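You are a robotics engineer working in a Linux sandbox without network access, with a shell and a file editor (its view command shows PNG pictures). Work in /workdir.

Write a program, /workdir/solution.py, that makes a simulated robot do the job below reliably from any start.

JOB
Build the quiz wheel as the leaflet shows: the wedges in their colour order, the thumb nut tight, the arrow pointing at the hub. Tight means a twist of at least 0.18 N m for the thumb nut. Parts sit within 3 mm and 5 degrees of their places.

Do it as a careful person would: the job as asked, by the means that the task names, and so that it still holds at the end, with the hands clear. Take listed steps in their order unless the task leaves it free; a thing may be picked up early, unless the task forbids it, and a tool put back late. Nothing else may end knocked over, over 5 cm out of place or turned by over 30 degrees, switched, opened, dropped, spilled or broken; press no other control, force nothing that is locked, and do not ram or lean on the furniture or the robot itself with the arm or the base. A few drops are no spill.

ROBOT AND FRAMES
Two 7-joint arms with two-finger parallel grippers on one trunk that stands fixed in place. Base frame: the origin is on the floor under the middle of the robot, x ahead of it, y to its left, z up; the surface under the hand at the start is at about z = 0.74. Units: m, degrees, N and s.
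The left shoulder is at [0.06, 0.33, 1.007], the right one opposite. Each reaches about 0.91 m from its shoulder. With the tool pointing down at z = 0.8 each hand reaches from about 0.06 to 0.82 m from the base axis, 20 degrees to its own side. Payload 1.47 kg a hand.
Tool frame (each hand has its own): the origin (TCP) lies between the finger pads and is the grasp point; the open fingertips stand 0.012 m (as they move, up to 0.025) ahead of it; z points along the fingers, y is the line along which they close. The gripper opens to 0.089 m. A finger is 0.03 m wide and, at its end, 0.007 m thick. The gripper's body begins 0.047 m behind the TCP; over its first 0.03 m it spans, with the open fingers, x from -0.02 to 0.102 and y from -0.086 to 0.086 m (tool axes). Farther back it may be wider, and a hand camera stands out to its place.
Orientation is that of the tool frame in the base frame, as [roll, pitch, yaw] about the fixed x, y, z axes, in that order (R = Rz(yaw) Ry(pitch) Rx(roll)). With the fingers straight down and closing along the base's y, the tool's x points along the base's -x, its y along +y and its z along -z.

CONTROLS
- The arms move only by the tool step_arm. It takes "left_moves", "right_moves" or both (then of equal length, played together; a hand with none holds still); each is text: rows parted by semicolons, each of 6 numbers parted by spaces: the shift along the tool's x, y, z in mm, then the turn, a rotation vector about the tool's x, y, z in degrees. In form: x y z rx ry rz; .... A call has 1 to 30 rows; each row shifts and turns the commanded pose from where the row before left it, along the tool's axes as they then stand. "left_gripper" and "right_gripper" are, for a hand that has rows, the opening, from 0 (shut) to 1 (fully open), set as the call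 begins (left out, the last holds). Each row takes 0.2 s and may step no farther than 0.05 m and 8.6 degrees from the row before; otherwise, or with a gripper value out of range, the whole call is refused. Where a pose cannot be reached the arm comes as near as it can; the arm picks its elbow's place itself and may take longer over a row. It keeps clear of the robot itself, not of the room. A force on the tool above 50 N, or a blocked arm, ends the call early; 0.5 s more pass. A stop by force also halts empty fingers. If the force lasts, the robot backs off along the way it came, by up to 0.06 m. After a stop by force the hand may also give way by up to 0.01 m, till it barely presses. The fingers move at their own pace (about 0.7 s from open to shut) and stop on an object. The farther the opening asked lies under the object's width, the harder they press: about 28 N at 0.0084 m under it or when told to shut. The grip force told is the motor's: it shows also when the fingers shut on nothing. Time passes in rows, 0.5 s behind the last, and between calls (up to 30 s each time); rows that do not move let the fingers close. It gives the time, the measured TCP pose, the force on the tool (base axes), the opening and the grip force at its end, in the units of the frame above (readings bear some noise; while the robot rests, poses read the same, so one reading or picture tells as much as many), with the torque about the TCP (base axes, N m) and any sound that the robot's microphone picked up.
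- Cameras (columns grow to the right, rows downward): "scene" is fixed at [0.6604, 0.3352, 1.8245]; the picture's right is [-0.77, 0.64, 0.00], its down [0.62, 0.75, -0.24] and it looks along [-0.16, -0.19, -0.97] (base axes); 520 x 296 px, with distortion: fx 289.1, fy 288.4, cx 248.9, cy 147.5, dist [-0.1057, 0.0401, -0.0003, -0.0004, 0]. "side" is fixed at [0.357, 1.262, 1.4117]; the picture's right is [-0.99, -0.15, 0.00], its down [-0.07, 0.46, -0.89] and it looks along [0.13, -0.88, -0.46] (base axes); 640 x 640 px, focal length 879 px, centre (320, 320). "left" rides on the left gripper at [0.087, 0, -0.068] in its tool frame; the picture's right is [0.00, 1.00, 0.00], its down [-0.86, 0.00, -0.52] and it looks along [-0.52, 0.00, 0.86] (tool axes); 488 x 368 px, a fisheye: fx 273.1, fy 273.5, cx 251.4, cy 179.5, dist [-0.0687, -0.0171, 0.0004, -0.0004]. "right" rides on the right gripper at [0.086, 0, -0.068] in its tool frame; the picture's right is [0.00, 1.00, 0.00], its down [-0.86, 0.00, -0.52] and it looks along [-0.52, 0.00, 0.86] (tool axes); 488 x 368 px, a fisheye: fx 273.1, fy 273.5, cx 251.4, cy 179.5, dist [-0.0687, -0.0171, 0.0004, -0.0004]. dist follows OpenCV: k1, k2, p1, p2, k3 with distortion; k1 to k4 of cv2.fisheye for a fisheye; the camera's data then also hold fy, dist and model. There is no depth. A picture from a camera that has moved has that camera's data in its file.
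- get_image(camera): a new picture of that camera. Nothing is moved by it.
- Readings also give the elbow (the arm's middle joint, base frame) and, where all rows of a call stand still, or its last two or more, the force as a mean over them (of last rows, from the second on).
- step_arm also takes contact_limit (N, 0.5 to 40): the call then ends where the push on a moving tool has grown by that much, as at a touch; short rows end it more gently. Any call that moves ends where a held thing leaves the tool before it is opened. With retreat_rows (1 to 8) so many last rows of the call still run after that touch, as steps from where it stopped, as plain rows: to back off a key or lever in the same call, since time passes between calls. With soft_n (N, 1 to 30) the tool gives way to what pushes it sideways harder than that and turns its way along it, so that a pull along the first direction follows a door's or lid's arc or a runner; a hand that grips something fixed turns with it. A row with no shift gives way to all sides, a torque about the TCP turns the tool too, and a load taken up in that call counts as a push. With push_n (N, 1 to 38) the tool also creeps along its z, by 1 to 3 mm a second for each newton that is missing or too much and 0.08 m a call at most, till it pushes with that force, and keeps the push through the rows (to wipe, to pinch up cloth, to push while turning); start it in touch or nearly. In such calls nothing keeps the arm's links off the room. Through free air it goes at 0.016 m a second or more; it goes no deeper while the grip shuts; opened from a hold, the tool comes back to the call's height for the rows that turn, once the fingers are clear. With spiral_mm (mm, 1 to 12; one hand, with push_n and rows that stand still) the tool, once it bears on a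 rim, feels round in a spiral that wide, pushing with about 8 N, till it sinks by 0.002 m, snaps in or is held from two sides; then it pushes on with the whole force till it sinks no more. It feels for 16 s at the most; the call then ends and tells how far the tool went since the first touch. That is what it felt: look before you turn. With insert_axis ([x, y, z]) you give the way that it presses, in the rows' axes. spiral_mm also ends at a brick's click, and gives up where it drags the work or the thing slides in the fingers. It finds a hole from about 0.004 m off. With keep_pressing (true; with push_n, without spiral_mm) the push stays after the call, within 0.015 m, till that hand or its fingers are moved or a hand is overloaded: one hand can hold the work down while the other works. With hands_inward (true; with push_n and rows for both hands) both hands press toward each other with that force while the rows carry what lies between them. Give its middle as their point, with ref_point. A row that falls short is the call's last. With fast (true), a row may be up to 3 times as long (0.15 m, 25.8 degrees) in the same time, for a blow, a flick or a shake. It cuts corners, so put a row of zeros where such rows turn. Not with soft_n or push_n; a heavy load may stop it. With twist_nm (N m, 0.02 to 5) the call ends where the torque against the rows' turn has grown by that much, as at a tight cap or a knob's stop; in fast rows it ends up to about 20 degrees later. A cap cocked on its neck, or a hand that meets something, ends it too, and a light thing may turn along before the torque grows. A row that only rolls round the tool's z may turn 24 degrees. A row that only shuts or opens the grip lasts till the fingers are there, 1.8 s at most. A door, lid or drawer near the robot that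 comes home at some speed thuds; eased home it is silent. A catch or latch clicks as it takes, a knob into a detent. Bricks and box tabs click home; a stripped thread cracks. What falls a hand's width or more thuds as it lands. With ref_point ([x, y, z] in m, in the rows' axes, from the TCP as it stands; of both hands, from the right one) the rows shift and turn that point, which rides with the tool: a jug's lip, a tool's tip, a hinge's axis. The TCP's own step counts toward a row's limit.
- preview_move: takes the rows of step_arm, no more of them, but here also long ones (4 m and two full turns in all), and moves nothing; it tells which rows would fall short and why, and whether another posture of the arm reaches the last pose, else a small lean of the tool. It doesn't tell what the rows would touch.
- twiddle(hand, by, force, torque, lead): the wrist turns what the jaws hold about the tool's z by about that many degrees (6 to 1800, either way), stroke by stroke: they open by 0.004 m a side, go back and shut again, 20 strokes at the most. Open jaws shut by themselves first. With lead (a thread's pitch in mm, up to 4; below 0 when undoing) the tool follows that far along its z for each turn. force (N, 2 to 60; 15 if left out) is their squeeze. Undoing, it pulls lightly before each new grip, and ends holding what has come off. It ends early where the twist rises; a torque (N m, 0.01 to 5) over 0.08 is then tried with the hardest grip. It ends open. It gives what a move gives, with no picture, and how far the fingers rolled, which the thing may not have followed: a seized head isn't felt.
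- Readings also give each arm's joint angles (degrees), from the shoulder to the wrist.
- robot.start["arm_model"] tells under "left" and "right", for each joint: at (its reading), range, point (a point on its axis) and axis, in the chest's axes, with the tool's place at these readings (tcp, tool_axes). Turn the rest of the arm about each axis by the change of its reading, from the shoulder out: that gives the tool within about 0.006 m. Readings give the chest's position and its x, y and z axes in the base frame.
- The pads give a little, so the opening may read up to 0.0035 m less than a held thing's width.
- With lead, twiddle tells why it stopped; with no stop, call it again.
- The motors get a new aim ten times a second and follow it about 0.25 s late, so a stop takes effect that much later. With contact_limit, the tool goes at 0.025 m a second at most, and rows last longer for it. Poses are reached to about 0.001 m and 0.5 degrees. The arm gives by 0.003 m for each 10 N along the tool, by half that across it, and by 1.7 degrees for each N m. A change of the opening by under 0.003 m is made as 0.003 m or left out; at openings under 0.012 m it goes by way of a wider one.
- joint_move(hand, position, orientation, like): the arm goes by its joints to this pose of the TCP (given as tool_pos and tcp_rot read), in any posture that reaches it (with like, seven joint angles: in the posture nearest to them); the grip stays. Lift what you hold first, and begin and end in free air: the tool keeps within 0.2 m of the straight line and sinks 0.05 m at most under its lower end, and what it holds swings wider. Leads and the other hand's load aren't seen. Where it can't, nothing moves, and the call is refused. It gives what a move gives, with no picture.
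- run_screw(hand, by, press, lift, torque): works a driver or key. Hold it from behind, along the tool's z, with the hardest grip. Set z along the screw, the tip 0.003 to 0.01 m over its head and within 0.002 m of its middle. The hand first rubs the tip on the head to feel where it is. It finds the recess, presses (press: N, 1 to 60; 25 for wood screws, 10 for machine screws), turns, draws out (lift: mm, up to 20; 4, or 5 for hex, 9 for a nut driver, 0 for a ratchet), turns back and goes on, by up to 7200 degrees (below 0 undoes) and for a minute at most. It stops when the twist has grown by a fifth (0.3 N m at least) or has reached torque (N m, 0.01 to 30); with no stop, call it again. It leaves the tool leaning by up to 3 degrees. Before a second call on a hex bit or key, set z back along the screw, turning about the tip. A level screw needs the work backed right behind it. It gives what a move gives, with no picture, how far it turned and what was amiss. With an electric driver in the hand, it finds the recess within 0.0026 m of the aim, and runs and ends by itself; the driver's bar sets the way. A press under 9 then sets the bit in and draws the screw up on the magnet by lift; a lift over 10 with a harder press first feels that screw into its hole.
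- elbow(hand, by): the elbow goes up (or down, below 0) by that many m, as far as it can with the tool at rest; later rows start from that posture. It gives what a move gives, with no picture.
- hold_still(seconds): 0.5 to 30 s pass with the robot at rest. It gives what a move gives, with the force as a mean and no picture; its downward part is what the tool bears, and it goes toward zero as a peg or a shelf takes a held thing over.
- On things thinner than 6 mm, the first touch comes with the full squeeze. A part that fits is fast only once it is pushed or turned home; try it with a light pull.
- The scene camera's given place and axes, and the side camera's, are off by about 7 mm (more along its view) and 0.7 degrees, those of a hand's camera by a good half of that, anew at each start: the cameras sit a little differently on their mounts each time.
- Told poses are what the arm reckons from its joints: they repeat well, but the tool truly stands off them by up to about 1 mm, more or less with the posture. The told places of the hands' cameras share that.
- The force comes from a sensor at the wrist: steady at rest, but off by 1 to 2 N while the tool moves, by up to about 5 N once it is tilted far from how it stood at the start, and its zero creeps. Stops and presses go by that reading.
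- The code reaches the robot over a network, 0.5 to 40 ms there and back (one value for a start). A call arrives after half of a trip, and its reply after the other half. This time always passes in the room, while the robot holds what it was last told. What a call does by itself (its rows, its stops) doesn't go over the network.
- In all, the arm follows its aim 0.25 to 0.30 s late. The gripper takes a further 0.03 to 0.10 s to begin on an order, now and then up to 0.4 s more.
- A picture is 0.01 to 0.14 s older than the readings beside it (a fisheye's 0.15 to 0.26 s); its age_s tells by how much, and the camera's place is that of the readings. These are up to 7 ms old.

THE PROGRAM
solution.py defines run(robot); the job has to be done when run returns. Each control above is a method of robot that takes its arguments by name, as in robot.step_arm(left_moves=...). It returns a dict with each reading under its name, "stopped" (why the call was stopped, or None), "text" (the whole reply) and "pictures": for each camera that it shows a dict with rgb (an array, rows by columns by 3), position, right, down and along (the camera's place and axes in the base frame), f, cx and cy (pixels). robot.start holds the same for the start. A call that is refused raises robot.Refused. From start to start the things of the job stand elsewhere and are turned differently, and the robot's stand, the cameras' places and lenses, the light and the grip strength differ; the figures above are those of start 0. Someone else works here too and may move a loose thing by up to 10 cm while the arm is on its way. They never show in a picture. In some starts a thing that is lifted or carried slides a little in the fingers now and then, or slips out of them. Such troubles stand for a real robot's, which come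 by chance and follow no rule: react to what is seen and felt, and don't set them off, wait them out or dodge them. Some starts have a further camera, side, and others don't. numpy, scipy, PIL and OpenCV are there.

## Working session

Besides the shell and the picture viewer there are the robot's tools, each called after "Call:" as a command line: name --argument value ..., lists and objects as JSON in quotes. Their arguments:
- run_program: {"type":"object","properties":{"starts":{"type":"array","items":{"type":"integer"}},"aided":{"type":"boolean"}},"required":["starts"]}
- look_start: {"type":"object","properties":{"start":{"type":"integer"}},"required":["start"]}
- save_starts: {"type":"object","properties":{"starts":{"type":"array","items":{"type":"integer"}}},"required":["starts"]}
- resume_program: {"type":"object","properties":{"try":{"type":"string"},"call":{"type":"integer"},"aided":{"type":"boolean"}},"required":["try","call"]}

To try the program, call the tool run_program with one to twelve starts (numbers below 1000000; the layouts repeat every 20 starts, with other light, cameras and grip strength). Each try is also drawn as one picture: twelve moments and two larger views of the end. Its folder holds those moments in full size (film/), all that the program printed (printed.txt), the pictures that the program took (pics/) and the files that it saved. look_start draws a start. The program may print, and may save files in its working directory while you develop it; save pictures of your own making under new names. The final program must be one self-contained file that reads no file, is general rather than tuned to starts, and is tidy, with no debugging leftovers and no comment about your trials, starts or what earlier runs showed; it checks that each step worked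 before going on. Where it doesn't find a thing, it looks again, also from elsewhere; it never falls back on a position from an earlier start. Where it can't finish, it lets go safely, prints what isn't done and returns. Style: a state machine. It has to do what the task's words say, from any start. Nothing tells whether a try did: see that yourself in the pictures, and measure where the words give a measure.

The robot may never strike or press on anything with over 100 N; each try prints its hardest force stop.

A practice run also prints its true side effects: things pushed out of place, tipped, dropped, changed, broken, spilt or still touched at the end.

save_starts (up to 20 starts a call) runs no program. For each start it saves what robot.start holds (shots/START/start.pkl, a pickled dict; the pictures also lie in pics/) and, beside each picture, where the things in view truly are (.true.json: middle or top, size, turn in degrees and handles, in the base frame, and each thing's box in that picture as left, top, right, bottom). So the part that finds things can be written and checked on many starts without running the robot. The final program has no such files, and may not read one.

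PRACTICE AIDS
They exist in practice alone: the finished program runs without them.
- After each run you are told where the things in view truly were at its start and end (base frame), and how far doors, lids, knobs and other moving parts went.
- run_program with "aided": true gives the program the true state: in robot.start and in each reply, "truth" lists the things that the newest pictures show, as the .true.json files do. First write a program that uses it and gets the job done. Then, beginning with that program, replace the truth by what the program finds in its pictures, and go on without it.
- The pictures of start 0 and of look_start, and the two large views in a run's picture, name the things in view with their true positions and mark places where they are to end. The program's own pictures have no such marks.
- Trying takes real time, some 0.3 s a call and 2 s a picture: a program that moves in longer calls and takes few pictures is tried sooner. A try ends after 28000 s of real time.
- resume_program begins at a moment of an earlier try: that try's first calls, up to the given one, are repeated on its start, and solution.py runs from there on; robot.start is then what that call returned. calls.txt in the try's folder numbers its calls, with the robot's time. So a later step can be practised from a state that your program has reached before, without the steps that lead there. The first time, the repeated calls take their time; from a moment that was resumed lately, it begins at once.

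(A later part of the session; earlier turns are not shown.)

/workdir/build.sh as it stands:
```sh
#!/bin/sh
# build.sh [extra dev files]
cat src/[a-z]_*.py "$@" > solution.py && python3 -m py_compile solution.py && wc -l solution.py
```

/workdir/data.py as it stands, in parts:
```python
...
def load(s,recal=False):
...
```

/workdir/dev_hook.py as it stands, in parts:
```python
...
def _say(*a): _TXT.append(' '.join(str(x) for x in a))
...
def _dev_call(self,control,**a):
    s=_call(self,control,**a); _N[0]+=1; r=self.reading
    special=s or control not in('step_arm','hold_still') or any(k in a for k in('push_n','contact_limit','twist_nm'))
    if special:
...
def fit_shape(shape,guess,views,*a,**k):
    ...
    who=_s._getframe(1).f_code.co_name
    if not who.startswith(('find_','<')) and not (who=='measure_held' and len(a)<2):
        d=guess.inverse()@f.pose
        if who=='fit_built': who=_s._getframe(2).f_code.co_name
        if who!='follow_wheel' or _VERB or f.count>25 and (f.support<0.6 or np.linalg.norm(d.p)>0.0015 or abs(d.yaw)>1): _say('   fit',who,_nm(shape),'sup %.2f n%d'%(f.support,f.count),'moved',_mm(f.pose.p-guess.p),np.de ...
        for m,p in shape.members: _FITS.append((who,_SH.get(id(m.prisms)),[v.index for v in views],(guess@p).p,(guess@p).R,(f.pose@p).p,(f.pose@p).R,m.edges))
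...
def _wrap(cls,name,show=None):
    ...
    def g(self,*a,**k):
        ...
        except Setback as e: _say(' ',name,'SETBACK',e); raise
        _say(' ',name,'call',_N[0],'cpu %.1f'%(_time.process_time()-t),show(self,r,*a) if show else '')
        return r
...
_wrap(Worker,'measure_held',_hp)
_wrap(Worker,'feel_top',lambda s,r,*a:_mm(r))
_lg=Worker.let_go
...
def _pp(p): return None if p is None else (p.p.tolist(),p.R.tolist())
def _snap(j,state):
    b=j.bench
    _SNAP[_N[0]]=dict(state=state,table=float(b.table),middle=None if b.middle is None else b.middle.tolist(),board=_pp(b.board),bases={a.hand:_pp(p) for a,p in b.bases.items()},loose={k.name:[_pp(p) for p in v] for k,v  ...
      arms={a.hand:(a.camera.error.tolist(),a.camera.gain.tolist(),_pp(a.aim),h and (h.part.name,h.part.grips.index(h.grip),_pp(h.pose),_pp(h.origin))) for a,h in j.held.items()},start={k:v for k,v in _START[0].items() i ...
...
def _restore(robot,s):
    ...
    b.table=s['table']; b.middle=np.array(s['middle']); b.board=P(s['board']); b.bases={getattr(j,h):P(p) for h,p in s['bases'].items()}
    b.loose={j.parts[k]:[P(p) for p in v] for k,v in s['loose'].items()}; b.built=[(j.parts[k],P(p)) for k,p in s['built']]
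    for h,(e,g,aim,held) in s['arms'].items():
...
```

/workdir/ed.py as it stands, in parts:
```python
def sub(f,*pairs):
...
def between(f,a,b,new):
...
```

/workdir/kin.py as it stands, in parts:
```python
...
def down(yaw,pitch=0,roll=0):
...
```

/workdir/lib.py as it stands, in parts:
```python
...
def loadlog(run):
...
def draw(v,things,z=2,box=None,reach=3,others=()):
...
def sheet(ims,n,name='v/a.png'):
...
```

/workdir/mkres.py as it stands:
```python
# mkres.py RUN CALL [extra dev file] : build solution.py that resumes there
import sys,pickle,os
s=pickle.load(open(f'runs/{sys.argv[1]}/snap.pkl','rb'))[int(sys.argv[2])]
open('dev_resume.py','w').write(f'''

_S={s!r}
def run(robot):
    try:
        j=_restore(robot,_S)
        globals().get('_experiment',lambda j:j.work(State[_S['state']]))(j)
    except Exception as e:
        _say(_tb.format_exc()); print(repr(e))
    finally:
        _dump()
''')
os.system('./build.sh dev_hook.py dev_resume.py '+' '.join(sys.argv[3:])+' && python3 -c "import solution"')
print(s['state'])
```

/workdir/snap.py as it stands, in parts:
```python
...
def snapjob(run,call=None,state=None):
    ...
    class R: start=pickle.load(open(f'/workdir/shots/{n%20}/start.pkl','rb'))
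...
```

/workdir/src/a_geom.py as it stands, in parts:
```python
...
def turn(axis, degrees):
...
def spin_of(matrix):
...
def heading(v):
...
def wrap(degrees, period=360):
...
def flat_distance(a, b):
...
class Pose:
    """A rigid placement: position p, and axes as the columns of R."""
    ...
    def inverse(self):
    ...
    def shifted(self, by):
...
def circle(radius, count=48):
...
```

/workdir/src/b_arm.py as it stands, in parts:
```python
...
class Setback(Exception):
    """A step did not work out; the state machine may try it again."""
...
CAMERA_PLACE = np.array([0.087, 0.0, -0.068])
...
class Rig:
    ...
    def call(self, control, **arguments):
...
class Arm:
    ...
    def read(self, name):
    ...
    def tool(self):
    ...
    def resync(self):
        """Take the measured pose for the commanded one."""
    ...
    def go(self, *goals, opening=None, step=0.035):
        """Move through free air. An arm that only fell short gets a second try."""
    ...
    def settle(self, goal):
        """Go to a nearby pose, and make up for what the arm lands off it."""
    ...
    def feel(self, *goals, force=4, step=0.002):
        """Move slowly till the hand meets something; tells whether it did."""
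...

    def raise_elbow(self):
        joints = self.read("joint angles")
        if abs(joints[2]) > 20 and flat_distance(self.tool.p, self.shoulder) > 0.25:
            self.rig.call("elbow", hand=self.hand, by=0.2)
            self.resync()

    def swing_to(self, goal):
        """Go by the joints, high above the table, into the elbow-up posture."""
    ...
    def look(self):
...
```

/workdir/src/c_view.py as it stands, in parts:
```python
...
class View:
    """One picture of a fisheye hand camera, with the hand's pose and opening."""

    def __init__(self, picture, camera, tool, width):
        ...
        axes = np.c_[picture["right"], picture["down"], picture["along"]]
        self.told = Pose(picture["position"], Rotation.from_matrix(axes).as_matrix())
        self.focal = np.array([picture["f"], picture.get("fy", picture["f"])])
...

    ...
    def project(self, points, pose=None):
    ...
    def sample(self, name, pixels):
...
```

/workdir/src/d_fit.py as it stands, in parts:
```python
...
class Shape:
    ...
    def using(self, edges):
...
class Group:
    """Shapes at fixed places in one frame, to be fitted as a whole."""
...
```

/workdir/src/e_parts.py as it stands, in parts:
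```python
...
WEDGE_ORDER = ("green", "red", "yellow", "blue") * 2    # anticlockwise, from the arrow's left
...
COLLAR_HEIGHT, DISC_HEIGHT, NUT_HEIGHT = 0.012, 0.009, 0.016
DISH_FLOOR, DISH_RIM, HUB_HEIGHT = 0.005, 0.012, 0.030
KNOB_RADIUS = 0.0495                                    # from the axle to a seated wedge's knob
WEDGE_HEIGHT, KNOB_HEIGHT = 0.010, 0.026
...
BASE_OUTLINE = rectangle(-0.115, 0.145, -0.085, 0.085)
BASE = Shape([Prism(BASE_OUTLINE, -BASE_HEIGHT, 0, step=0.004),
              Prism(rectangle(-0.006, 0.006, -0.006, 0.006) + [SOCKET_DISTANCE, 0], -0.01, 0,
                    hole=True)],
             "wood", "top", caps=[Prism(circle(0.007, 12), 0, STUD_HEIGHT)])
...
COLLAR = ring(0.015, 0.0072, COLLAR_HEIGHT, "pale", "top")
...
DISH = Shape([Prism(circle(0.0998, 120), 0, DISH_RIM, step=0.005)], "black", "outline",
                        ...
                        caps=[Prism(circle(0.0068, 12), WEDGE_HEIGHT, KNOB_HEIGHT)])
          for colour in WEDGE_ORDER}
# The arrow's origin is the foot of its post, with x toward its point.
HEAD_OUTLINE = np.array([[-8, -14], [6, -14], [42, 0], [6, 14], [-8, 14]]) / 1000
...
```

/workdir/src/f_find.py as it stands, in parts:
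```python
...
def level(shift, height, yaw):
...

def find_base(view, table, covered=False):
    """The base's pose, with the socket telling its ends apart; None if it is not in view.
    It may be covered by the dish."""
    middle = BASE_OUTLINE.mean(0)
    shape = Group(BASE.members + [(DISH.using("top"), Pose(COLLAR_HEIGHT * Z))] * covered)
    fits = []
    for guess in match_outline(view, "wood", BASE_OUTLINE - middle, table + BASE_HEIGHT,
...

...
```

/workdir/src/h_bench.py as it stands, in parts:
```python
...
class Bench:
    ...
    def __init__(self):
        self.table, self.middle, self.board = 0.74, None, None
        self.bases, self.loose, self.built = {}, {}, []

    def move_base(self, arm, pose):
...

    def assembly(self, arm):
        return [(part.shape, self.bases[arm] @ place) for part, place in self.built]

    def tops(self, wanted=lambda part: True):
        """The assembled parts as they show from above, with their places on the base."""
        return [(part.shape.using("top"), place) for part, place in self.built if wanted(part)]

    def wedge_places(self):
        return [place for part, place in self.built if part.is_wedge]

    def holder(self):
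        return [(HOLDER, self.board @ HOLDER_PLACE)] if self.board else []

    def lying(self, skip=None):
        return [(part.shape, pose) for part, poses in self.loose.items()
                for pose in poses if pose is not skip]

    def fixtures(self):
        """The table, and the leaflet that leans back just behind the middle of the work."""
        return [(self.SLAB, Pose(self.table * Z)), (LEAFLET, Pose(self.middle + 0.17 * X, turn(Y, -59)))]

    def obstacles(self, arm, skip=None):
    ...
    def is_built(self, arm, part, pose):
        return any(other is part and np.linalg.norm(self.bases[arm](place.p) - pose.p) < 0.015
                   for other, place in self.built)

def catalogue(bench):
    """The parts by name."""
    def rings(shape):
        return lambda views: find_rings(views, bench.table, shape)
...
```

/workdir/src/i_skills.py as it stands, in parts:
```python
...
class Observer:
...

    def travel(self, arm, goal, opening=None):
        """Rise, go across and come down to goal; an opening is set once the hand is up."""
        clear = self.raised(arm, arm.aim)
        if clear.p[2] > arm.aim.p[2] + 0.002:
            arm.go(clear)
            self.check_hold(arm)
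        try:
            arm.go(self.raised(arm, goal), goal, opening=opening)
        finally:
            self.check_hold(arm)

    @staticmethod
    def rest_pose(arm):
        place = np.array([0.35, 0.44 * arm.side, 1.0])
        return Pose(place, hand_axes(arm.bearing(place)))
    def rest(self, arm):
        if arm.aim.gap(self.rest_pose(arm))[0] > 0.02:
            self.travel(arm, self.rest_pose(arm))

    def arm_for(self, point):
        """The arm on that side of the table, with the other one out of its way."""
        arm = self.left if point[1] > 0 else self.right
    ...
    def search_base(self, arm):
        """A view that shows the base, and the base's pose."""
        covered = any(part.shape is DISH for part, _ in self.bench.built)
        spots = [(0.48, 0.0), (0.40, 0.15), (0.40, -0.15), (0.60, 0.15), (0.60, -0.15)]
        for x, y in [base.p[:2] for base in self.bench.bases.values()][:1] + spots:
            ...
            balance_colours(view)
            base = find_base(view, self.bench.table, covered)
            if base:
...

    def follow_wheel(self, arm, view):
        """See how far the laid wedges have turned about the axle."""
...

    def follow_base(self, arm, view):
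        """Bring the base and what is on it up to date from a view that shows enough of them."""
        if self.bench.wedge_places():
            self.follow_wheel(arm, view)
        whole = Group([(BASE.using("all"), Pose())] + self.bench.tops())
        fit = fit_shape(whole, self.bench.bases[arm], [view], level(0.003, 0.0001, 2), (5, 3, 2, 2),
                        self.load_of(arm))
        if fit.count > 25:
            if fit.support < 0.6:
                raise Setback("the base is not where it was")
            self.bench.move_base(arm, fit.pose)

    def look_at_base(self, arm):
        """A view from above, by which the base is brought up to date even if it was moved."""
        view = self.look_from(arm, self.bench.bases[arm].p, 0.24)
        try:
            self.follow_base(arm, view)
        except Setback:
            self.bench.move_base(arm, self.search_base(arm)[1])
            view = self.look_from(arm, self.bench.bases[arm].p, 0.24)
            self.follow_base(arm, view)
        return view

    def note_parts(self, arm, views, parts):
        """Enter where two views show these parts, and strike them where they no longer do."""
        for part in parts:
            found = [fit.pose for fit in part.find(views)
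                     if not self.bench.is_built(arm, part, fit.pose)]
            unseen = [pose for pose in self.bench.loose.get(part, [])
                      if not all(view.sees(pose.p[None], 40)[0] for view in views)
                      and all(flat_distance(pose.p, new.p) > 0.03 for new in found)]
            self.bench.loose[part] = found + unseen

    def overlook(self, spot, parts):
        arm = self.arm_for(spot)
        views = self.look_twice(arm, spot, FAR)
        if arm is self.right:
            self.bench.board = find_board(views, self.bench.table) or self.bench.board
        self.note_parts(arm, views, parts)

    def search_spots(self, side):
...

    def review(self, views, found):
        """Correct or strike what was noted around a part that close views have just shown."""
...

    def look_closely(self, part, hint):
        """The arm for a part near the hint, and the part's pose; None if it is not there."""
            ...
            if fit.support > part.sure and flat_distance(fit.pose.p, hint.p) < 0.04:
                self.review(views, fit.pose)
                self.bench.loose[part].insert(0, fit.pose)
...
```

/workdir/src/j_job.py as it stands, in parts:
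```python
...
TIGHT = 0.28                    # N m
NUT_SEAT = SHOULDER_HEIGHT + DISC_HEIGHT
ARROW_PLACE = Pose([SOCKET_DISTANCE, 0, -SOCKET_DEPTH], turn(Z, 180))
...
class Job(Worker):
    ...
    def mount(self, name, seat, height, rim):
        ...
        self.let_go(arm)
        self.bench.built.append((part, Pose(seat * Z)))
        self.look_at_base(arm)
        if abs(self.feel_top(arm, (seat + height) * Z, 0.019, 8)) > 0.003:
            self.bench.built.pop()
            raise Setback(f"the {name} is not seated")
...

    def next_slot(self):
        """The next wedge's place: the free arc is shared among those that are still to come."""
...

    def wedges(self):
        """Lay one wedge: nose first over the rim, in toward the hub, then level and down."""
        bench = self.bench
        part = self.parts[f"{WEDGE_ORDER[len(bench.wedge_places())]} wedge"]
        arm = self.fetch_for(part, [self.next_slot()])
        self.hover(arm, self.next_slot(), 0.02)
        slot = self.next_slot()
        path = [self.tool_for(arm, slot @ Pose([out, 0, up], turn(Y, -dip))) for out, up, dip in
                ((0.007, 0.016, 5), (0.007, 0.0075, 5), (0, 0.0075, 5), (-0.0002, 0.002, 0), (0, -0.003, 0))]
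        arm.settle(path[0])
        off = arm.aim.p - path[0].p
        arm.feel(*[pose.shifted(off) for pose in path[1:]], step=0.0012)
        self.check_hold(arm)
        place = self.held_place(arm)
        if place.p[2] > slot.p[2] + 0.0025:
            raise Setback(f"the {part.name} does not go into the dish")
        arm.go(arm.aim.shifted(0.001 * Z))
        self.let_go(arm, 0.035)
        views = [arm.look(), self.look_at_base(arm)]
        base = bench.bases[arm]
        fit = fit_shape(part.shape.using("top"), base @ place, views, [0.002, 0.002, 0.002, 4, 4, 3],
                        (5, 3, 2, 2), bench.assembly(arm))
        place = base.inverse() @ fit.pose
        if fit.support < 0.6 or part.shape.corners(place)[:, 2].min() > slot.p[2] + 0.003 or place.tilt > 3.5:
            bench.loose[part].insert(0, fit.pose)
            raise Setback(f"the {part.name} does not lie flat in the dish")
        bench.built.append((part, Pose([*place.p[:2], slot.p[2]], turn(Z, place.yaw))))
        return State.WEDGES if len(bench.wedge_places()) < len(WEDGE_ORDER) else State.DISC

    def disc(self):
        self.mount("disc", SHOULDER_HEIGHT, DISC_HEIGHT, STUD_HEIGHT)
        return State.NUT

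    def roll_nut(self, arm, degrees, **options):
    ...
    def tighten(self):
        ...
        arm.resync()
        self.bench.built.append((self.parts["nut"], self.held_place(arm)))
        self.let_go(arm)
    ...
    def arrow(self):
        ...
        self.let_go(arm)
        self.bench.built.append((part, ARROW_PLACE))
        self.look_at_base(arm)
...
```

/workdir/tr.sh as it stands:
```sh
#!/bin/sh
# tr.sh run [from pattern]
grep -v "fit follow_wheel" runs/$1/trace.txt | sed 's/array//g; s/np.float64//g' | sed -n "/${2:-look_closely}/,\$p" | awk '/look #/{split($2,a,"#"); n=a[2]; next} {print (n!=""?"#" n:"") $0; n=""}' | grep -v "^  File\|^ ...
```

View /workdir/runs/014_start0/film.png

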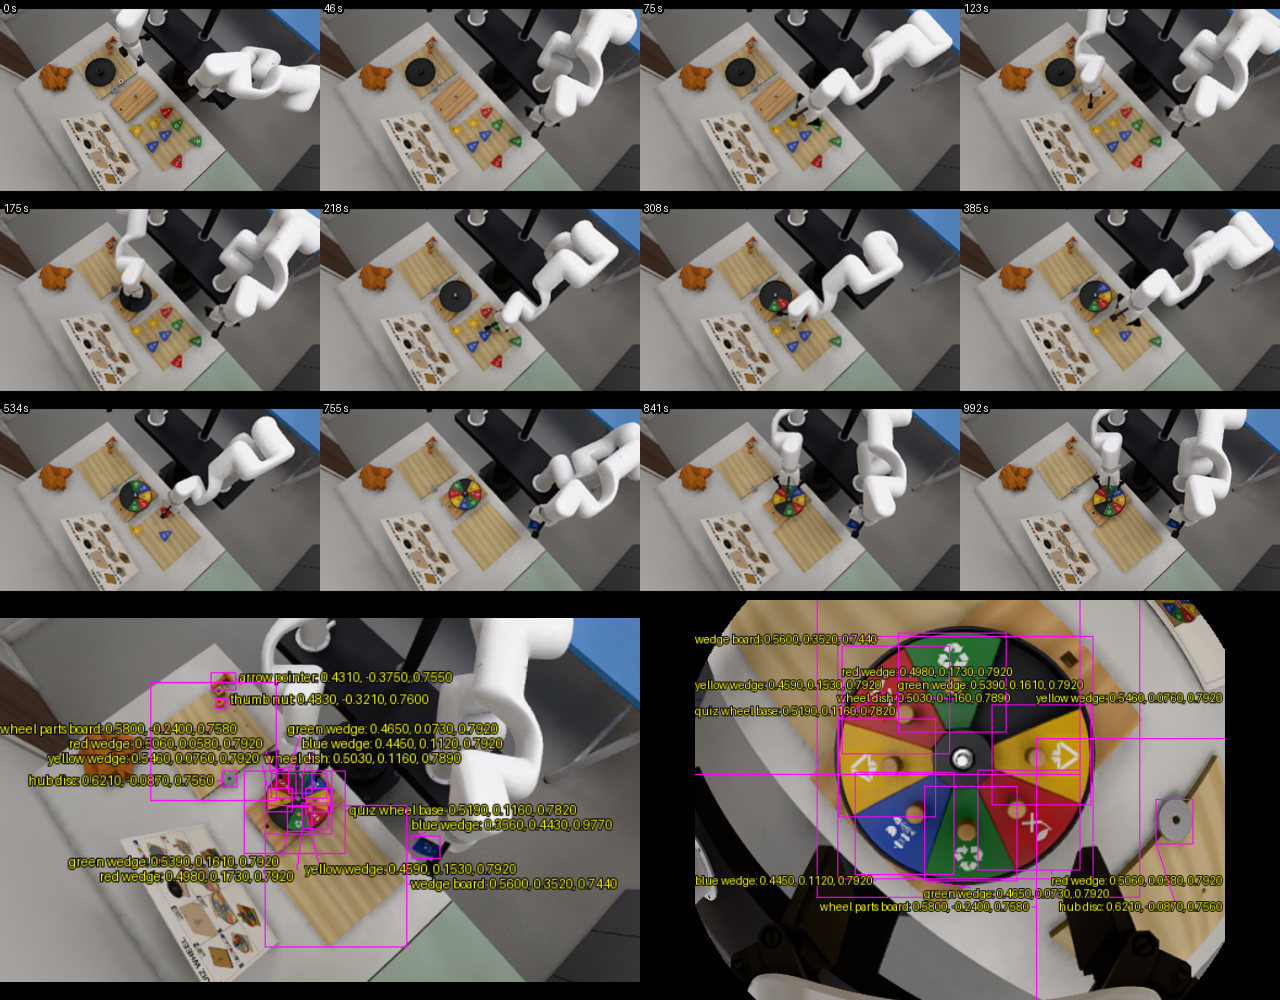

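```bash
cd /workdir && cat > t19.py <<'EOF'
exec(open('data.py').read())
ims=[]
for run,idx in (('013_start0',(29,35,41,47)),('014_start0',(6,13,19,27))):
    run='runs/'+run; V,cams,T=loadlog(run); F=pickle.load(open(run+'/fits.pkl','rb'))
    for f in F:
      if f[0]=='held' and f[2][0] in idx:
        v=V[f[2][0]]; v.camera.error,v.camera.gain=v.more
        nom=Pose(f[3],f[4]); im=draw(v,[(WEDGES[f[1]].using('all'),nom)],z=3,reach=5)
        for p in ([0.015,0.0064,0.0249],[0.015,-0.0064,0.0249],[0.015,0.0064,0.0],[0.015,-0.0064,0.0]):
            q=v.project(v.tool(p)); cv2.circle(im,tuple(int(x) for x in (q+0.5)*3),3,(255,255,0),-1)
        im=np.clip(255*(im/255.)**0.7,0,255).astype(np.uint8)
        ims.append(im[100*3:280*3,140*3:380*3])
        print(f[2],(v.tool.inverse()@v.told).p*1000,v.camera.error*1000)
sheet(ims,3)
EOF
python3 t19.py
```

```text
[29] [ 87.71   0.33 -68.09] [-7.18 -1.04  8.1  -4.04  2.23  7.26]
[35] [ 87.2    0.55 -68.15] [-7.18 -1.04  8.1  -4.04  2.23  7.26]
[41] [ 86.68   0.76 -68.25] [-7.18 -1.04  8.1  -4.04  2.23  7.26]
[47] [ 85.68  -0.91 -68.3 ] [-7.18 -1.04  8.1  -4.04  2.23  7.26]
[6] [ 86.69  -0.99 -68.25] [-7.18 -1.04  8.1  -4.04  2.23  7.26]
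[13] [ 86.66  -0.96 -68.25] [-7.18 -1.04  8.1  -4.04  2.23  7.26]
[19] [ 86.3   -1.06 -68.25] [-7.18 -1.04  8.1  -4.04  2.23  7.26]
[27] [ 87.53  -0.33 -68.35] [-7.18 -1.04  8.1  -4.04  2.23  7.26]
```

View /workdir/v/a.png

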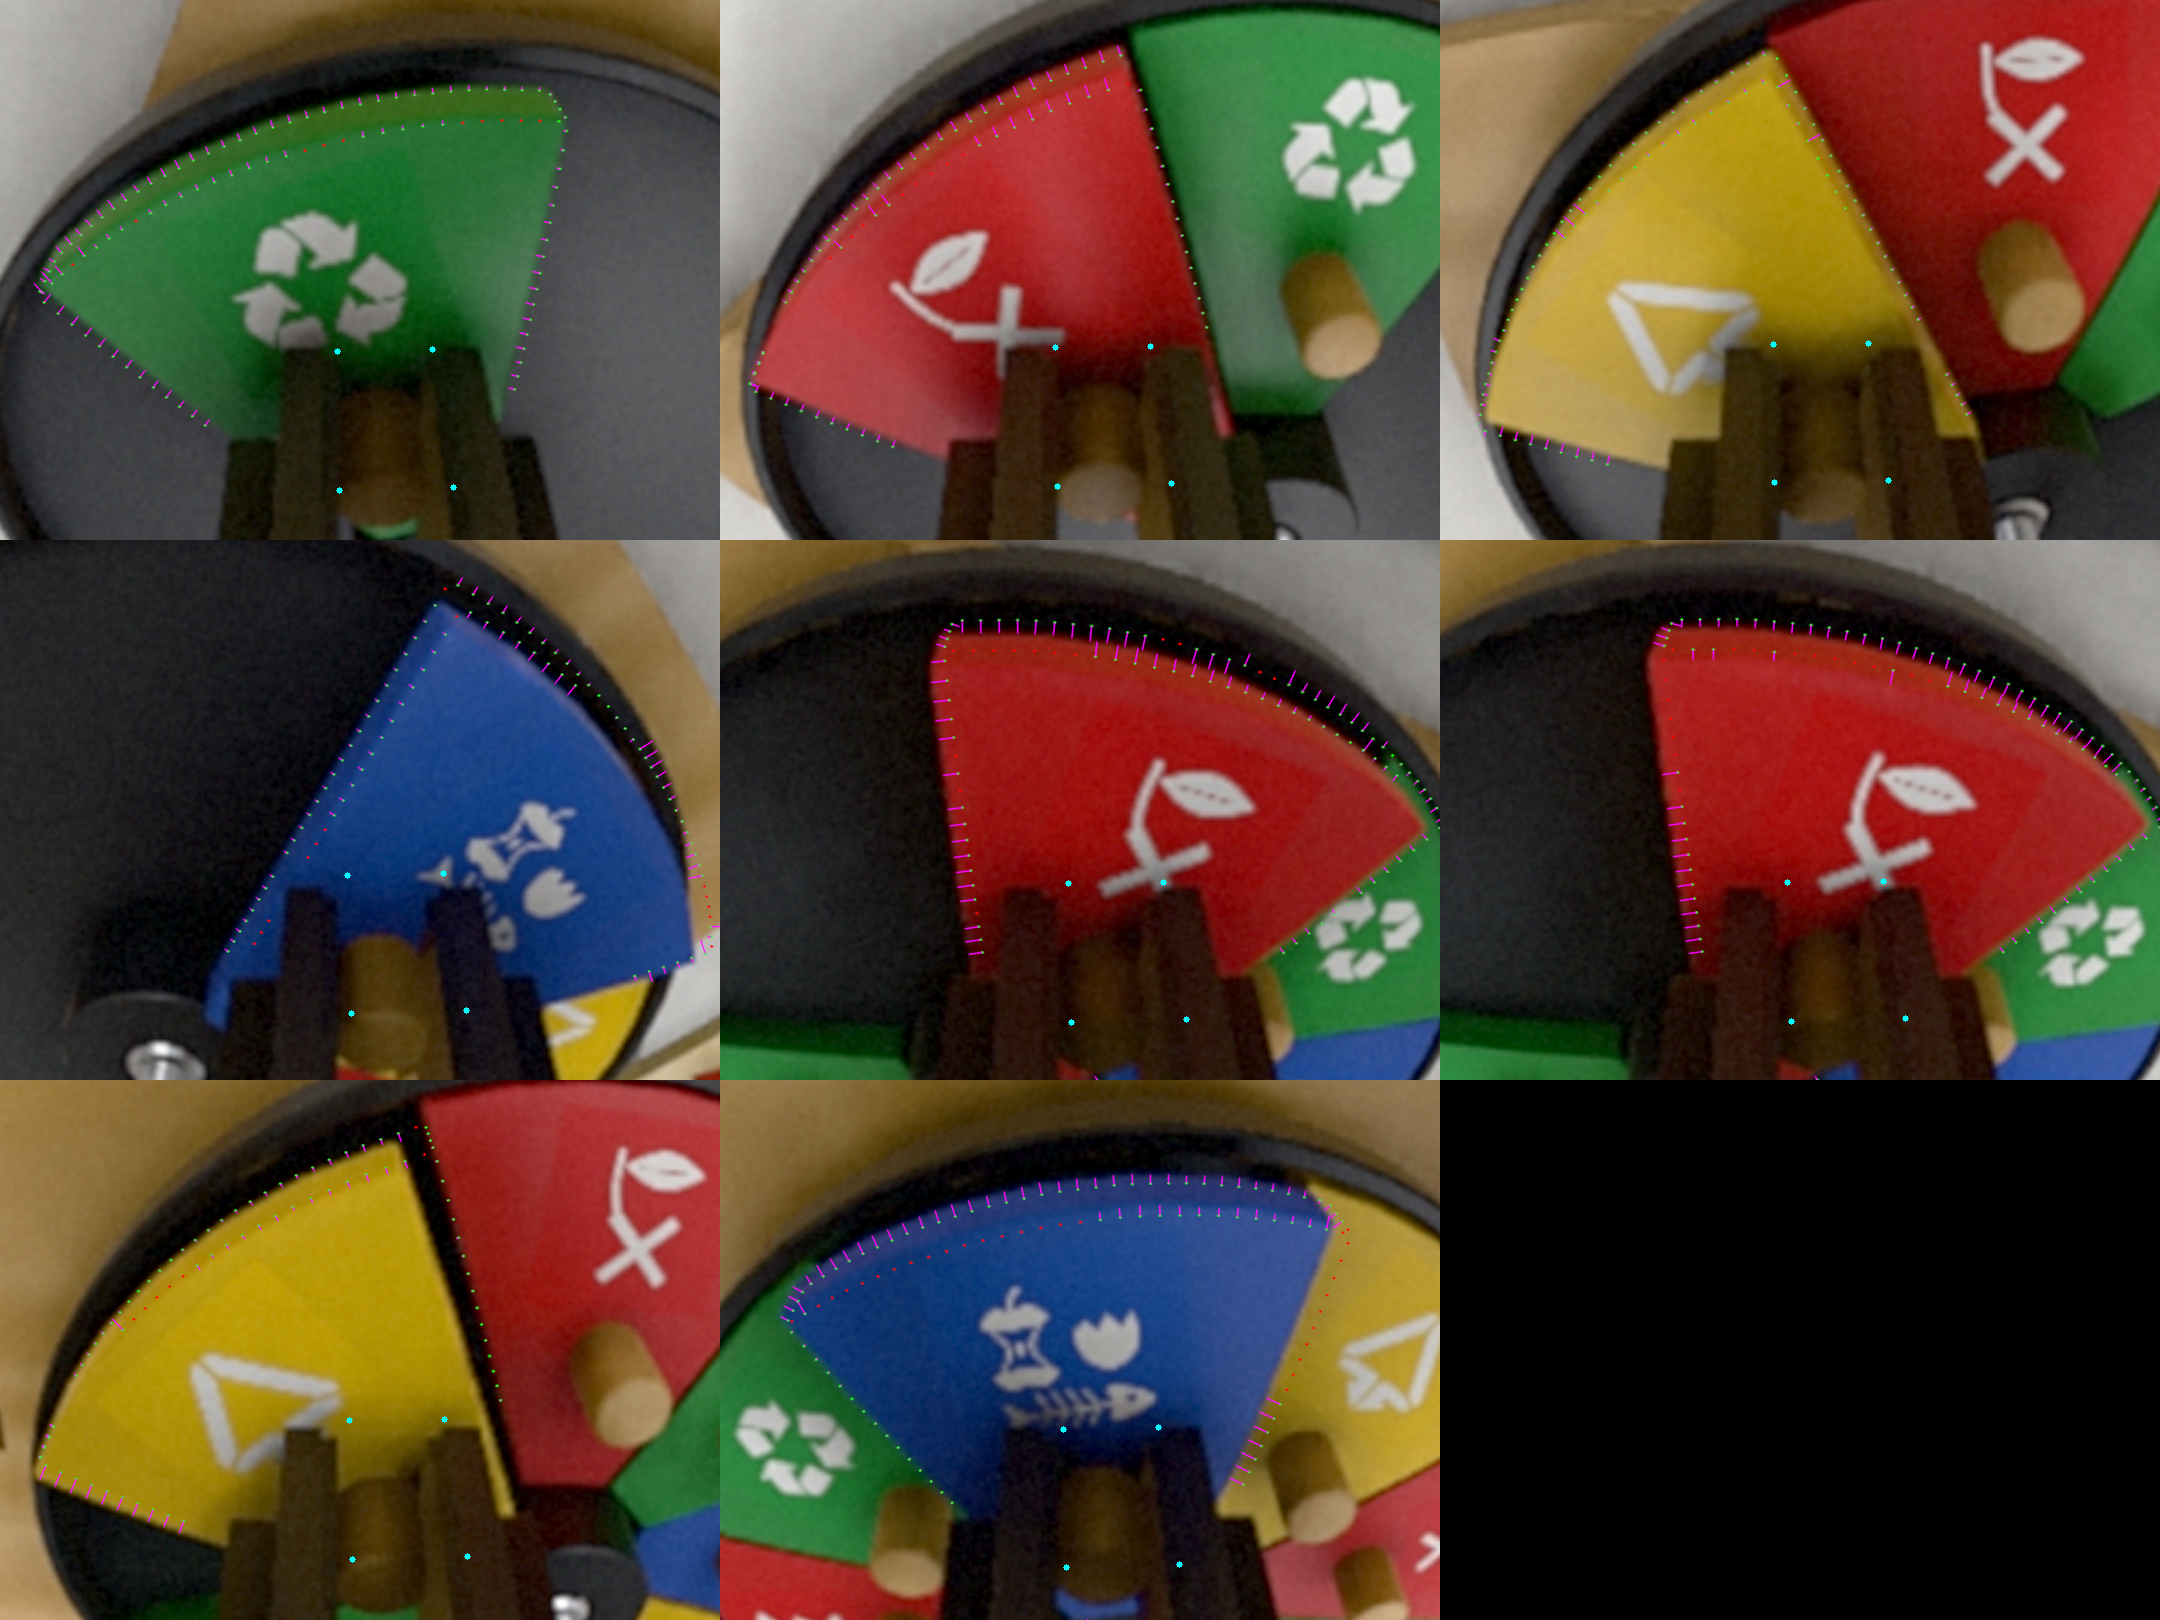

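```bash
cd /workdir && cat > t20.py <<'EOF'
exec(open('data.py').read())
for run in ('013_start0','013_start12','008_start3'):
  V,cams,T=loadlog('runs/'+run)
  for h in ('left','right'):
    vs=[v for v in V if v.h==h]
    A=np.vstack([np.c_[v.tool.R,np.eye(3)] for v in vs]); b=np.concatenate([v.told.p-v.tool.p for v in vs])
    x=np.linalg.lstsq(A,b,rcond=None)[0]; r=(b-A@x).reshape(-1,3)
    rot=np.array([np.degrees(spin_of((v.tool.inverse()@v.told).R@(vs[0].tool.inverse()@vs[0].told).R.T)) for v in vs])
    print(run,h,len(vs),x*1000,'res',r.std(0)*1000,'rot std',rot.std(0))
    if run=='013_start0' and h=='left':
        for v,rr in list(zip(vs,r))[:34:2]: print('   ',(v.tool.p*1000).round(),round(v.tool.yaw),round(180-v.tool.tilt),(v.told.p-v.tool(x[:3]))*1000)
EOF
python3 t20.py
```

```text
013_start0 left 60 [ 86.56   0.01 -68.03   1.06   0.15   0.18] res [0.19 0.14 0.17] rot std [0.05 0.05 0.03]
    [ 520.   60. 1005.] -30 20 [0.94 0.08 0.07]
    [580.  29. 939.] -30 0 [1.   0.22 0.22]
    [568.  57. 939.] 80 0 [0.93 0.15 0.17]
    [ 531.  386. 1005.] 7 20 [ 1.13 -0.24  0.47]
    [541. 400. 856.] 8 20 [1.34 0.07 0.17]
    [410. 313. 860.] 74 20 [ 0.9   0.29 -0.04]
    [586.  80. 833.] 26 0 [1.17 0.23 0.07]
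    [514.  65. 908.] -30 20 [1.21 0.12 0.27]
    [557. 532. 853.] 22 20 [0.87 0.06 0.27]
    [549.  93. 834.] 51 0 [0.82 0.16 0.12]
    [515.  64. 909.] -30 20 [ 1.11  0.35 -0.04]
    [529. 290. 860.] -5 20 [1.02 0.17 0.17]
    [515.  77. 834.] 86 0 [0.76 0.07 0.22]
    [515.  63. 908.] -31 20 [0.78 0.05 0.57]
    [620. 384. 855.] 5 20 [1.16 0.01 0.37]
    [500.  40. 835.] -128 0 [1.27 0.12 0.27]
    [515.  63. 908.] -30 20 [ 1.45 -0.    0.06]
013_start0 right 17 [ 86.49  -0.08 -67.48  -0.57   0.29   0.56] res [0.12 0.13 0.1 ] rot std [0.06 0.05 0.03]
013_start12 left 29 [ 86.65   0.04 -68.    -1.22   0.44   0.38] res [0.12 0.14 0.13] rot std [0.06 0.06 0.02]
013_start12 right 24 [ 86.66  -0.02 -67.99   0.41  -0.72   0.13] res [0.15 0.17 0.2 ] rot std [0.07 0.06 0.03]
008_start3 left 11 [ 86.56  -0.05 -67.55   0.81  -1.38   0.81] res [0.12 0.15 0.13] rot std [0.06 0.04 0.03]
008_start3 right 17 [ 86.49   0.09 -67.75   0.13   1.06   0.42] res [0.15 0.07 0.18] rot std [0.03 0.06 0.03]
```

```bash
cd /workdir && cat > e.py <<'EOF'
exec(open('ed.py').read())
sub('src/c_view.py',
'''    """One picture of a fisheye hand camera, with the hand's pose and opening."""''',
'''    """One picture of a fisheye hand camera, with the hand's pose and opening. The camera's
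    place is reckoned from the hand's, so that what is seen can be reached as it is seen."""''',
'Pose(picture["position"], Rotation','Pose(tool(CAMERA_PLACE), Rotation')
sub('src/h_bench.py',
'''        self.bases, self.loose, self.built = {}, {}, []
''','''        self.bases = {}     # arm: the base's pose
        self.loose = {}     # part: the poses in which such parts lie about
        self.built = {}     # part: its place on the base
        self.wheel = {}     # number in the colour order: that wedge's place on the base
''')
between('src/h_bench.py','    def assembly(self, arm):','    def holder(self):','''    def assembly(self, arm):
        placed = ([(part.shape, place) for part, place in self.built.items()]
                  + [(wedge(number), place) for number, place in self.wheel.items()])
        return [(shape, self.bases[arm] @ place) for shape, place in placed]

    def landmark(self):
        """The base, with the dish if that is on it."""
        dish = [(DISH.using("top"), place) for part, place in self.built.items() if part.shape is DISH]
        return Group([(BASE.using("all"), Pose())] + dish)

    def slot(self, number):
        """The place for a wedge: the free arc is shared among those that are still to come."""
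        angle = 45 * (number + 1)
        if self.wheel:
            back = next(k for k in range(1, 9) if (number - k) % 8 in self.wheel)
            ahead = next(k for k in range(1, 9) if (number + k) % 8 in self.wheel)
            first, last = (heading(self.wheel[k % 8](0.02 * X)) for k in (number - back, number + ahead))
            angle = first + back * (45 + wrap(last - first - 45 * (back + ahead)) / (back + ahead))
        return Pose(R=turn(Z, angle)) @ Pose([KNOB_RADIUS, 0, COLLAR_HEIGHT + DISH_FLOOR])

''')
between('src/h_bench.py','        return any(other is part and','\n\ndef catalogue','''        return any(shape is part.shape and np.linalg.norm(where.p - pose.p) < 0.012
                   for shape, where in self.assembly(arm))
''')
sub('src/e_parts.py','''          for colour in WEDGE_ORDER}
''','''          for colour in WEDGE_ORDER}
''')
s=open('src/e_parts.py').read().rstrip('\n')+'''


def wedge(number):
    return WEDGES[WEDGE_ORDER[number]]
'''
open('src/e_parts.py','w').write(s)
sub('src/f_find.py','''def find_base(view, table, covered=False):
    """The base's pose, with the socket telling its ends apart; None if it is not in view.
    It may be covered by the dish."""
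    middle = BASE_OUTLINE.mean(0)
    shape = Group(BASE.members + [(DISH.using("top"), Pose(COLLAR_HEIGHT * Z))] * covered)
''','''def find_base(view, table, shape):
    """The base's pose, with the socket telling its ends apart; None if it is not in view.
    The shape is that of the base alone, or of the base with the dish that covers it."""
    middle, covered = BASE_OUTLINE.mean(0), len(shape.members) > 1
''')
between('src/i_skills.py','    def travel(self','    @staticmethod','''    def travel(self, arm, goal, opening=None):
        """Rise, go across and come down gently to goal; an opening is set once the hand is up."""
        clear, over = self.raised(arm, arm.aim), self.raised(arm, goal)
        try:
            if clear.p[2] > arm.aim.p[2] + 0.002:
                arm.go(clear)
                self.check_hold(arm)
            arm.go(over, opening=opening)
            if over.p[2] > goal.p[2] and arm.feel(goal, force=6, step=0.005):
                raise Setback(f"something is in the {arm.hand} hand's way")
        finally:
            self.check_hold(arm)

''')
sub('src/i_skills.py','''        covered = any(part.shape is DISH for part, _ in self.bench.built)
''','','find_base(view, self.bench.table, covered)','find_base(view, self.bench.table, self.bench.landmark())',
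'''            self.travel(arm, self.rest_pose(arm))
''','''            self.travel(arm, self.rest_pose(arm))
        if abs(arm.read("joint angles")[2]) > 45:
            arm.swing_to(self.rest_pose(arm))
''')
between('src/i_skills.py','    def follow_wheel(self','    def note_parts','''    def follow_base(self, arm, view):
        """Bring the base's pose up to date from a view that shows enough of it."""
        on_it = [thing for thing in self.bench.assembly(arm) if thing[0] is not DISH]
        fit = fit_shape(self.bench.landmark(), self.bench.bases[arm], [view], level(0.003, 0.0001, 2),
                        (5, 3, 2, 2), on_it + self.load_of(arm))
        if fit.count > 25:
            if fit.support < 0.6:
                raise Setback("the base is not where it was")
            self.bench.move_base(arm, fit.pose)

    def follow_wheel(self, arm, view):
        """See from above how the dish has spun, and where in it each wedge now lies. A wedge
        that is not in its place any more counts as loose again."""
        bench, base = self.bench, self.bench.bases[arm]
        patch = np.array([[x, y, WEDGE_HEIGHT] for x in (0.015, 0.038) for y in (-0.02, -0.01, 0.01, 0.02)])

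        def agreement(spun):
            scores = [view.sample(wedge(number).colour, view.project((base @ spun @ place)(patch)))
                      for number, place in bench.wheel.items()]
            return np.sum(scores) / len(patch) - abs(spun.yaw) / 200

        spun = max((Pose(R=turn(Z, yaw)) for yaw in range(-180, 180, 3)), key=agreement)
        bench.wheel = {number: spun @ place for number, place in bench.wheel.items()}
        for number, place in list(bench.wheel.items()):
            del bench.wheel[number]
            fit = fit_shape(wedge(number).using("top"), base @ place, [view], level(0.004, 0.0001, 6),
                            (12, 8, 5, 3, 2, 2), bench.assembly(arm))
            place = base.inverse() @ fit.pose
            if fit.support > 0.6 and flat_distance(place(-KNOB_RADIUS * X), np.zeros(3)) < 0.005:
                bench.wheel[number] = place
            else:
                bench.loose[self.parts[f"{WEDGE_ORDER[number]} wedge"]].insert(0, fit.pose)

    def look_at_base(self, arm):
        """A view from above, by which the base is brought up to date even if it was moved."""
        view = self.look_from(arm, self.bench.bases[arm].p, 0.24)
        try:
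            self.follow_base(arm, view)
        except Setback:
            self.bench.move_base(arm, self.search_base(arm)[1])
            view = self.look_from(arm, self.bench.bases[arm].p, 0.24)
            self.follow_base(arm, view)
        self.follow_wheel(arm, view)
        return view

''')
between('src/i_skills.py','    def review(self','    def look_closely','''    def review(self, views, shape, found):
        """Correct or strike what was noted around a part that close views have just shown."""
        for part, poses in self.bench.loose.items():
            for pose in [pose for pose in poses if flat_distance(pose.p, found.p) < 0.12]:
                fit = fit_shape(part.shape, pose, views, loose(0.01, 10), (12, 8, 5, 3, 2, 2))
                if fit.count > 40:
                    pose.p, pose.R = fit.pose.p, fit.pose.R
                if (fit.count > 40 and fit.support < part.sure - 0.1
                        or flat_distance(pose.p, found.p) < 0.02):
                    poses.remove(pose)

''')
sub('src/i_skills.py','self.review(views, fit.pose)','self.review(views, fit.pose)','def review(self, views, shape, found)','def review(self, views, found)')
sub('src/b_arm.py','''    def raise_elbow(self):
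        joints = self.read("joint angles")
        if abs(joints[2]) > 20 and flat_distance(self.tool.p, self.shoulder) > 0.25:
            self.rig.call("elbow", hand=self.hand, by=0.2)
            self.resync()

''','')
sub('src/j_job.py','self.bench.built.append((part, Pose(seat * Z)))','self.bench.built[part] = Pose(seat * Z)','self.bench.built.pop()','del self.bench.built[part]',
'self.bench.built.append((self.parts["nut"], self.held_place(arm)))','self.bench.built[self.parts["nut"]] = Pose(NUT_SEAT * Z)',
'self.bench.built.append((part, ARROW_PLACE))','self.bench.built[part] = ARROW_PLACE')
between('src/j_job.py','    def next_slot(self):','    def disc(self):','''    def wedges(self):
        """Lay one wedge: nose first over the rim, in toward the hub, then level and down."""
        bench = self.bench
        number = next((k for k in range(len(WEDGE_ORDER)) if k not in bench.wheel), None)
        if number is None:
            return State.DISC
        part, slot = self.parts[f"{WEDGE_ORDER[number]} wedge"], bench.slot(number)
        arm = self.fetch_for(part, [slot])
        self.hover(arm, slot, 0.02)
        path = [self.tool_for(arm, slot @ Pose([out, 0, up], turn(Y, -dip))) for out, up, dip in WEDGE_PATH]
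        arm.settle(path[0])
        off = arm.aim.p - path[0].p
        arm.feel(*[pose.shifted(off) for pose in path[1:]], step=0.0012)
        self.check_hold(arm)
        place = self.held_place(arm)
        if place.p[2] > slot.p[2] + 0.0025:
            raise Setback(f"the {part.name} does not go into the dish")
        arm.go(arm.aim.shifted(0.001 * Z))
        self.let_go(arm, 0.035)
        bench.wheel[number] = slot
        views = [arm.look(), self.look_at_base(arm)]
        if number not in bench.wheel:
            raise Setback(f"the {part.name} is not in its place")
        place = bench.wheel.pop(number)
        fit = fit_shape(part.shape.using("top"), bench.bases[arm] @ place, views,
                        [0.002, 0.002, 0.002, 4, 4, 3], (5, 3, 2, 2), bench.assembly(arm))
        if fit.pose.p[2] > bench.bases[arm](place.p)[2] + 0.003 or fit.pose.tilt > 3.5:
            bench.loose[part].insert(0, fit.pose)
            raise Setback(f"the {part.name} does not lie flat in the dish")
        bench.wheel[number] = place
        return State.WEDGES

''')
sub('src/j_job.py','NUT_SEAT =','''# A wedge's way in: how far out and up from its place, and how far its nose dips.
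WEDGE_PATH = ((0.007, 0.016, 5), (0.007, 0.0075, 5), (0, 0.0075, 5), (0, 0.002, 0), (0, -0.003, 0))
NUT_SEAT =''')
sub('dev_hook.py',"built=[(k.name,_pp(p)) for k,p in b.built],","built=[(k.name,_pp(p)) for k,p in b.built.items()]+[(k,_pp(p)) for k,p in b.wheel.items()],",
"b.built=[(j.parts[k],P(p)) for k,p in s['built']]","b.built={j.parts[k]:P(p) for k,p in s['built'] if k in('collar','dish','disc','nut','arrow')}; b.wheel={(k if isinstance(k,int) else i-2):P(p) for i,(k,p) in enumerate(s['built']) if k not in('collar','dish','disc','nut','arrow')}",
"if who!='follow_wheel' or _VERB or f.count>25 and (f.support<0.6 or np.linalg.norm(d.p)>0.0015 or abs(d.yaw)>1):","if who not in('follow_wheel','review') or f.support<0.75:",
"if not who.startswith(('find_','<')) and not (who=='measure_held' and len(a)<2):","if not who.startswith(('find_','<')) and not (who=='measure_held' and len(a)<2):",
"_wrap(Worker,'feel_top'","_wrap(Observer,'follow_wheel',lambda s,r,*a:{k:'%.1f/%.1f'%(wrap(heading(p(0.02*X))-45*(k+1)),wrap(p.yaw-heading(p.p))) for k,p in sorted(s.bench.wheel.items())})\n_wrap(Worker,'feel_top'",
"        _say(' ',name,'call'","        if name!='follow_wheel' or self.bench.wheel: _say(' ',name,'call'",
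"special=s or control not in('step_arm','hold_still') or any(k in a for k in('push_n','contact_limit','twist_nm'))","special=s or control not in('step_arm','hold_still') or any(k in a for k in('push_n','twist_nm')) or a.get('contact_limit',6)!=6")
sub('snap.py',"b.built=[(j.parts[k],P(p)) for k,p in s['built']]","b.built={j.parts[k]:P(p) for k,p in s['built'] if k in('collar','dish','disc','nut','arrow')}; b.wheel={(k if isinstance(k,int) else i-2):P(p) for i,(k,p) in enumerate(s['built']) if k not in('collar','dish','disc','nut','arrow')}")
sub('tr.sh','grep -v "fit follow_wheel" runs/$1/trace.txt','cat runs/$1/trace.txt')
EOF
python3 e.py; cat > t21.py <<'EOF'
exec(open('snap.py').read())
for run,idx in (('013_start0',(29,35,41,47,57)),('014_start0',(6,13,19,27,41)),('013_start12',(29,34))):
    run='runs/'+run; V,cams,T=loadlog(run); F=pickle.load(open(run+'/fits.pkl','rb'))
    for f in F:
      if f[0]=='held' and f[2][0] in idx:
        v=V[f[2][0]]; v.camera.error,v.camera.gain=v.more; tool=v.tool
        v.camera.error=v.camera.error+np.r_[v.told.R.T@tool.R@([-0.00044,0,0] ),0,0,0]
        nom=Pose(f[3],f[4]); sh={'collar':COLLAR,'dish':DISH,**WEDGES}[f[1]]
        fit=fit_shape(sh.using('all'),nom,[v],[0.001,0.0005,0.0005,1,2,3],(5,4,3,2,2),axes=tool.R)
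        print(f[1],'%.2f'%fit.support,fit.count,tool.R.T@(fit.pose.p-nom.p)*1000,np.degrees(tool.R.T@spin_of(fit.pose.R@nom.R.T)))
j=snapjob('014_start0',395); V,cams,T=loadlog('runs/014_start0'); v=V[21]; v.camera.error,v.camera.gain=v.more
j.bench.wheel={k:Pose(R=turn(Z,170))@p for k,p in j.bench.wheel.items()}
t=time.time(); j.follow_base(j.left,v); j.follow_wheel(j.left,v); print(time.time()-t,{k:round(heading(p(0.02*X)),1) for k,p in j.bench.wheel.items()},j.bench.slot(7).yaw)
EOF
python3 t21.py
```

```text
green 0.79 103 [-0.43 -0.78  0.89] [-1.6   0.76  0.43]
red 0.89 84 [ 0.19 -0.65  0.51] [-1.12 -0.53 -0.85]
yellow 0.94 96 [ 0.33 -0.32  0.72] [-1.68  0.77 -0.61]
blue 0.82 96 [-1.47 -0.96  0.35] [0.28 0.07 0.19]
green 0.78 109 [ 1.09 -0.79  1.  ] [-0.71  0.01 -0.02]
red 0.75 101 [-1.73 -1.16  0.48] [1.16 0.19 0.23]
red 0.81 102 [-0.98 -1.01  0.36] [ 0.56  0.27 -0.04]
yellow 0.71 89 [-0.09  0.47 -0.28] [0.51 0.57 0.63]
blue 0.83 110 [-0.31 -1.01  1.33] [-1.36 -0.56 -0.66]
blue 0.65 106 [-0.48 -0.11  0.07] [-0.4  -0.18  0.99]
collar 0.72 72 [-1.87  0.29 -0.08] [-0.35  0.55  0.01]
dish 0.98 84 [-0.52  0.03 -0.17] [-0.6   0.01  0.  ]
0.5249319076538086 {0: np.float64(44.0), 1: np.float64(89.9), 2: np.float64(135.0), 3: np.float64(180.0), 4: np.float64(-135.3), 5: np.float64(-91.3), 6: np.float64(-46.0)} -0.9937528290057714
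```

```bash
cd /workdir && python3 mkres.py 014_start0 395
```

```text
1853 solution.py
WEDGES
```

Call:
resume_program --try "014_start0" --call 395 --aided true

```text
start 0: the program ran to its end; ended at 1235 s after 284 calls; force stops 0; side effects: none; picture: runs/015_start0/film.png
truly, at the start (base frame, m): quiz wheel base middle [0.564, 0.043, 0.782], turned -88.0 degrees; bearing collar middle [0.557, -0.099, 0.758], turned -115.0 degrees; wheel dish middle [0.62, -0.241, 0.767], turned 89.0 degrees; blue wedge middle [0.657, 0.338, 0.761], turned -92.0 degrees; yellow wedge middle [0.685, 0.195, 0.761], turned 22.0 degrees; red wedge middle [0.461, 0.238, 0.761], turned -98.0 degrees; green wedge middle [0.461, 0.338, 0.761], turned -84.0 degrees; blue wedge middle [0.559, 0.338, 0.761], turned -99.0 degrees; yellow wedge middle [0.559, 0.238, 0.761], turned -93.0 degrees; red wedge middle [0.606, 0.499, 0.76], turned -64.0 degrees; green wedge middle [0.453, 0.481, 0.761], turned 46.0 degrees; hub disc middle [0.621, -0.087, 0.756], turned -79.0 degrees; arrow pointer middle [0.431, -0.375, 0.755], turned -56.0 degrees; thumb nut middle [0.483, -0.321, 0.76], turned -40.0 degrees; wheel parts board middle [0.58, -0.24, 0.758], turned -91.0 degrees; wedge board middle [0.56, 0.338, 0.744], turned -90.0 degrees
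truly, at the end (base frame, m): quiz wheel base middle [0.563, 0.042, 0.782], turned -89.0 degrees; wheel dish middle [0.548, 0.042, 0.789], turned 110.0 degrees; blue wedge middle [0.49, 0.04, 0.792], turned 91.0 degrees; yellow wedge middle [0.589, 0.001, 0.792], turned -135.0 degrees; red wedge middle [0.548, -0.016, 0.792], turned -179.0 degrees; green wedge middle [0.588, 0.083, 0.792], turned -44.0 degrees; blue wedge middle [0.605, 0.043, 0.792], turned -89.0 degrees; yellow wedge middle [0.507, 0.081, 0.792], turned 47.0 degrees; red wedge middle [0.547, 0.098, 0.792], turned 2.0 degrees; green wedge middle [0.508, 0.0, 0.792], turned 136.0 degrees; hub disc middle [0.549, 0.042, 0.81], turned -99.0 degrees; arrow pointer middle [0.533, -0.229, 0.763], turned -161.0 degrees; thumb nut middle [0.548, 0.042, 0.822], turned -41.0 degrees; wedge board middle [0.56, 0.338, 0.744], turned -90.0 degrees; wheel parts board middle [0.58, -0.24, 0.758], turned -91.0 degrees; quiz wheel leaflet middle [0.89, 0.175, 0.873], turned -95.0 degrees
Setback while trying to stand the arrow in its socket: the arrow is not where it was.
Setback while trying to stand the arrow in its socket: the arrow is not where it was.
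Setback while trying to stand the arrow in its socket: the arrow is not where it was.
Setback while trying to stand the arrow in its socket: the base is not where it was.
Setback while trying to stand the arrow in its socket: the base is not where it was.
Setback while trying to stand the arrow in its socket: the base is not where it was.
```

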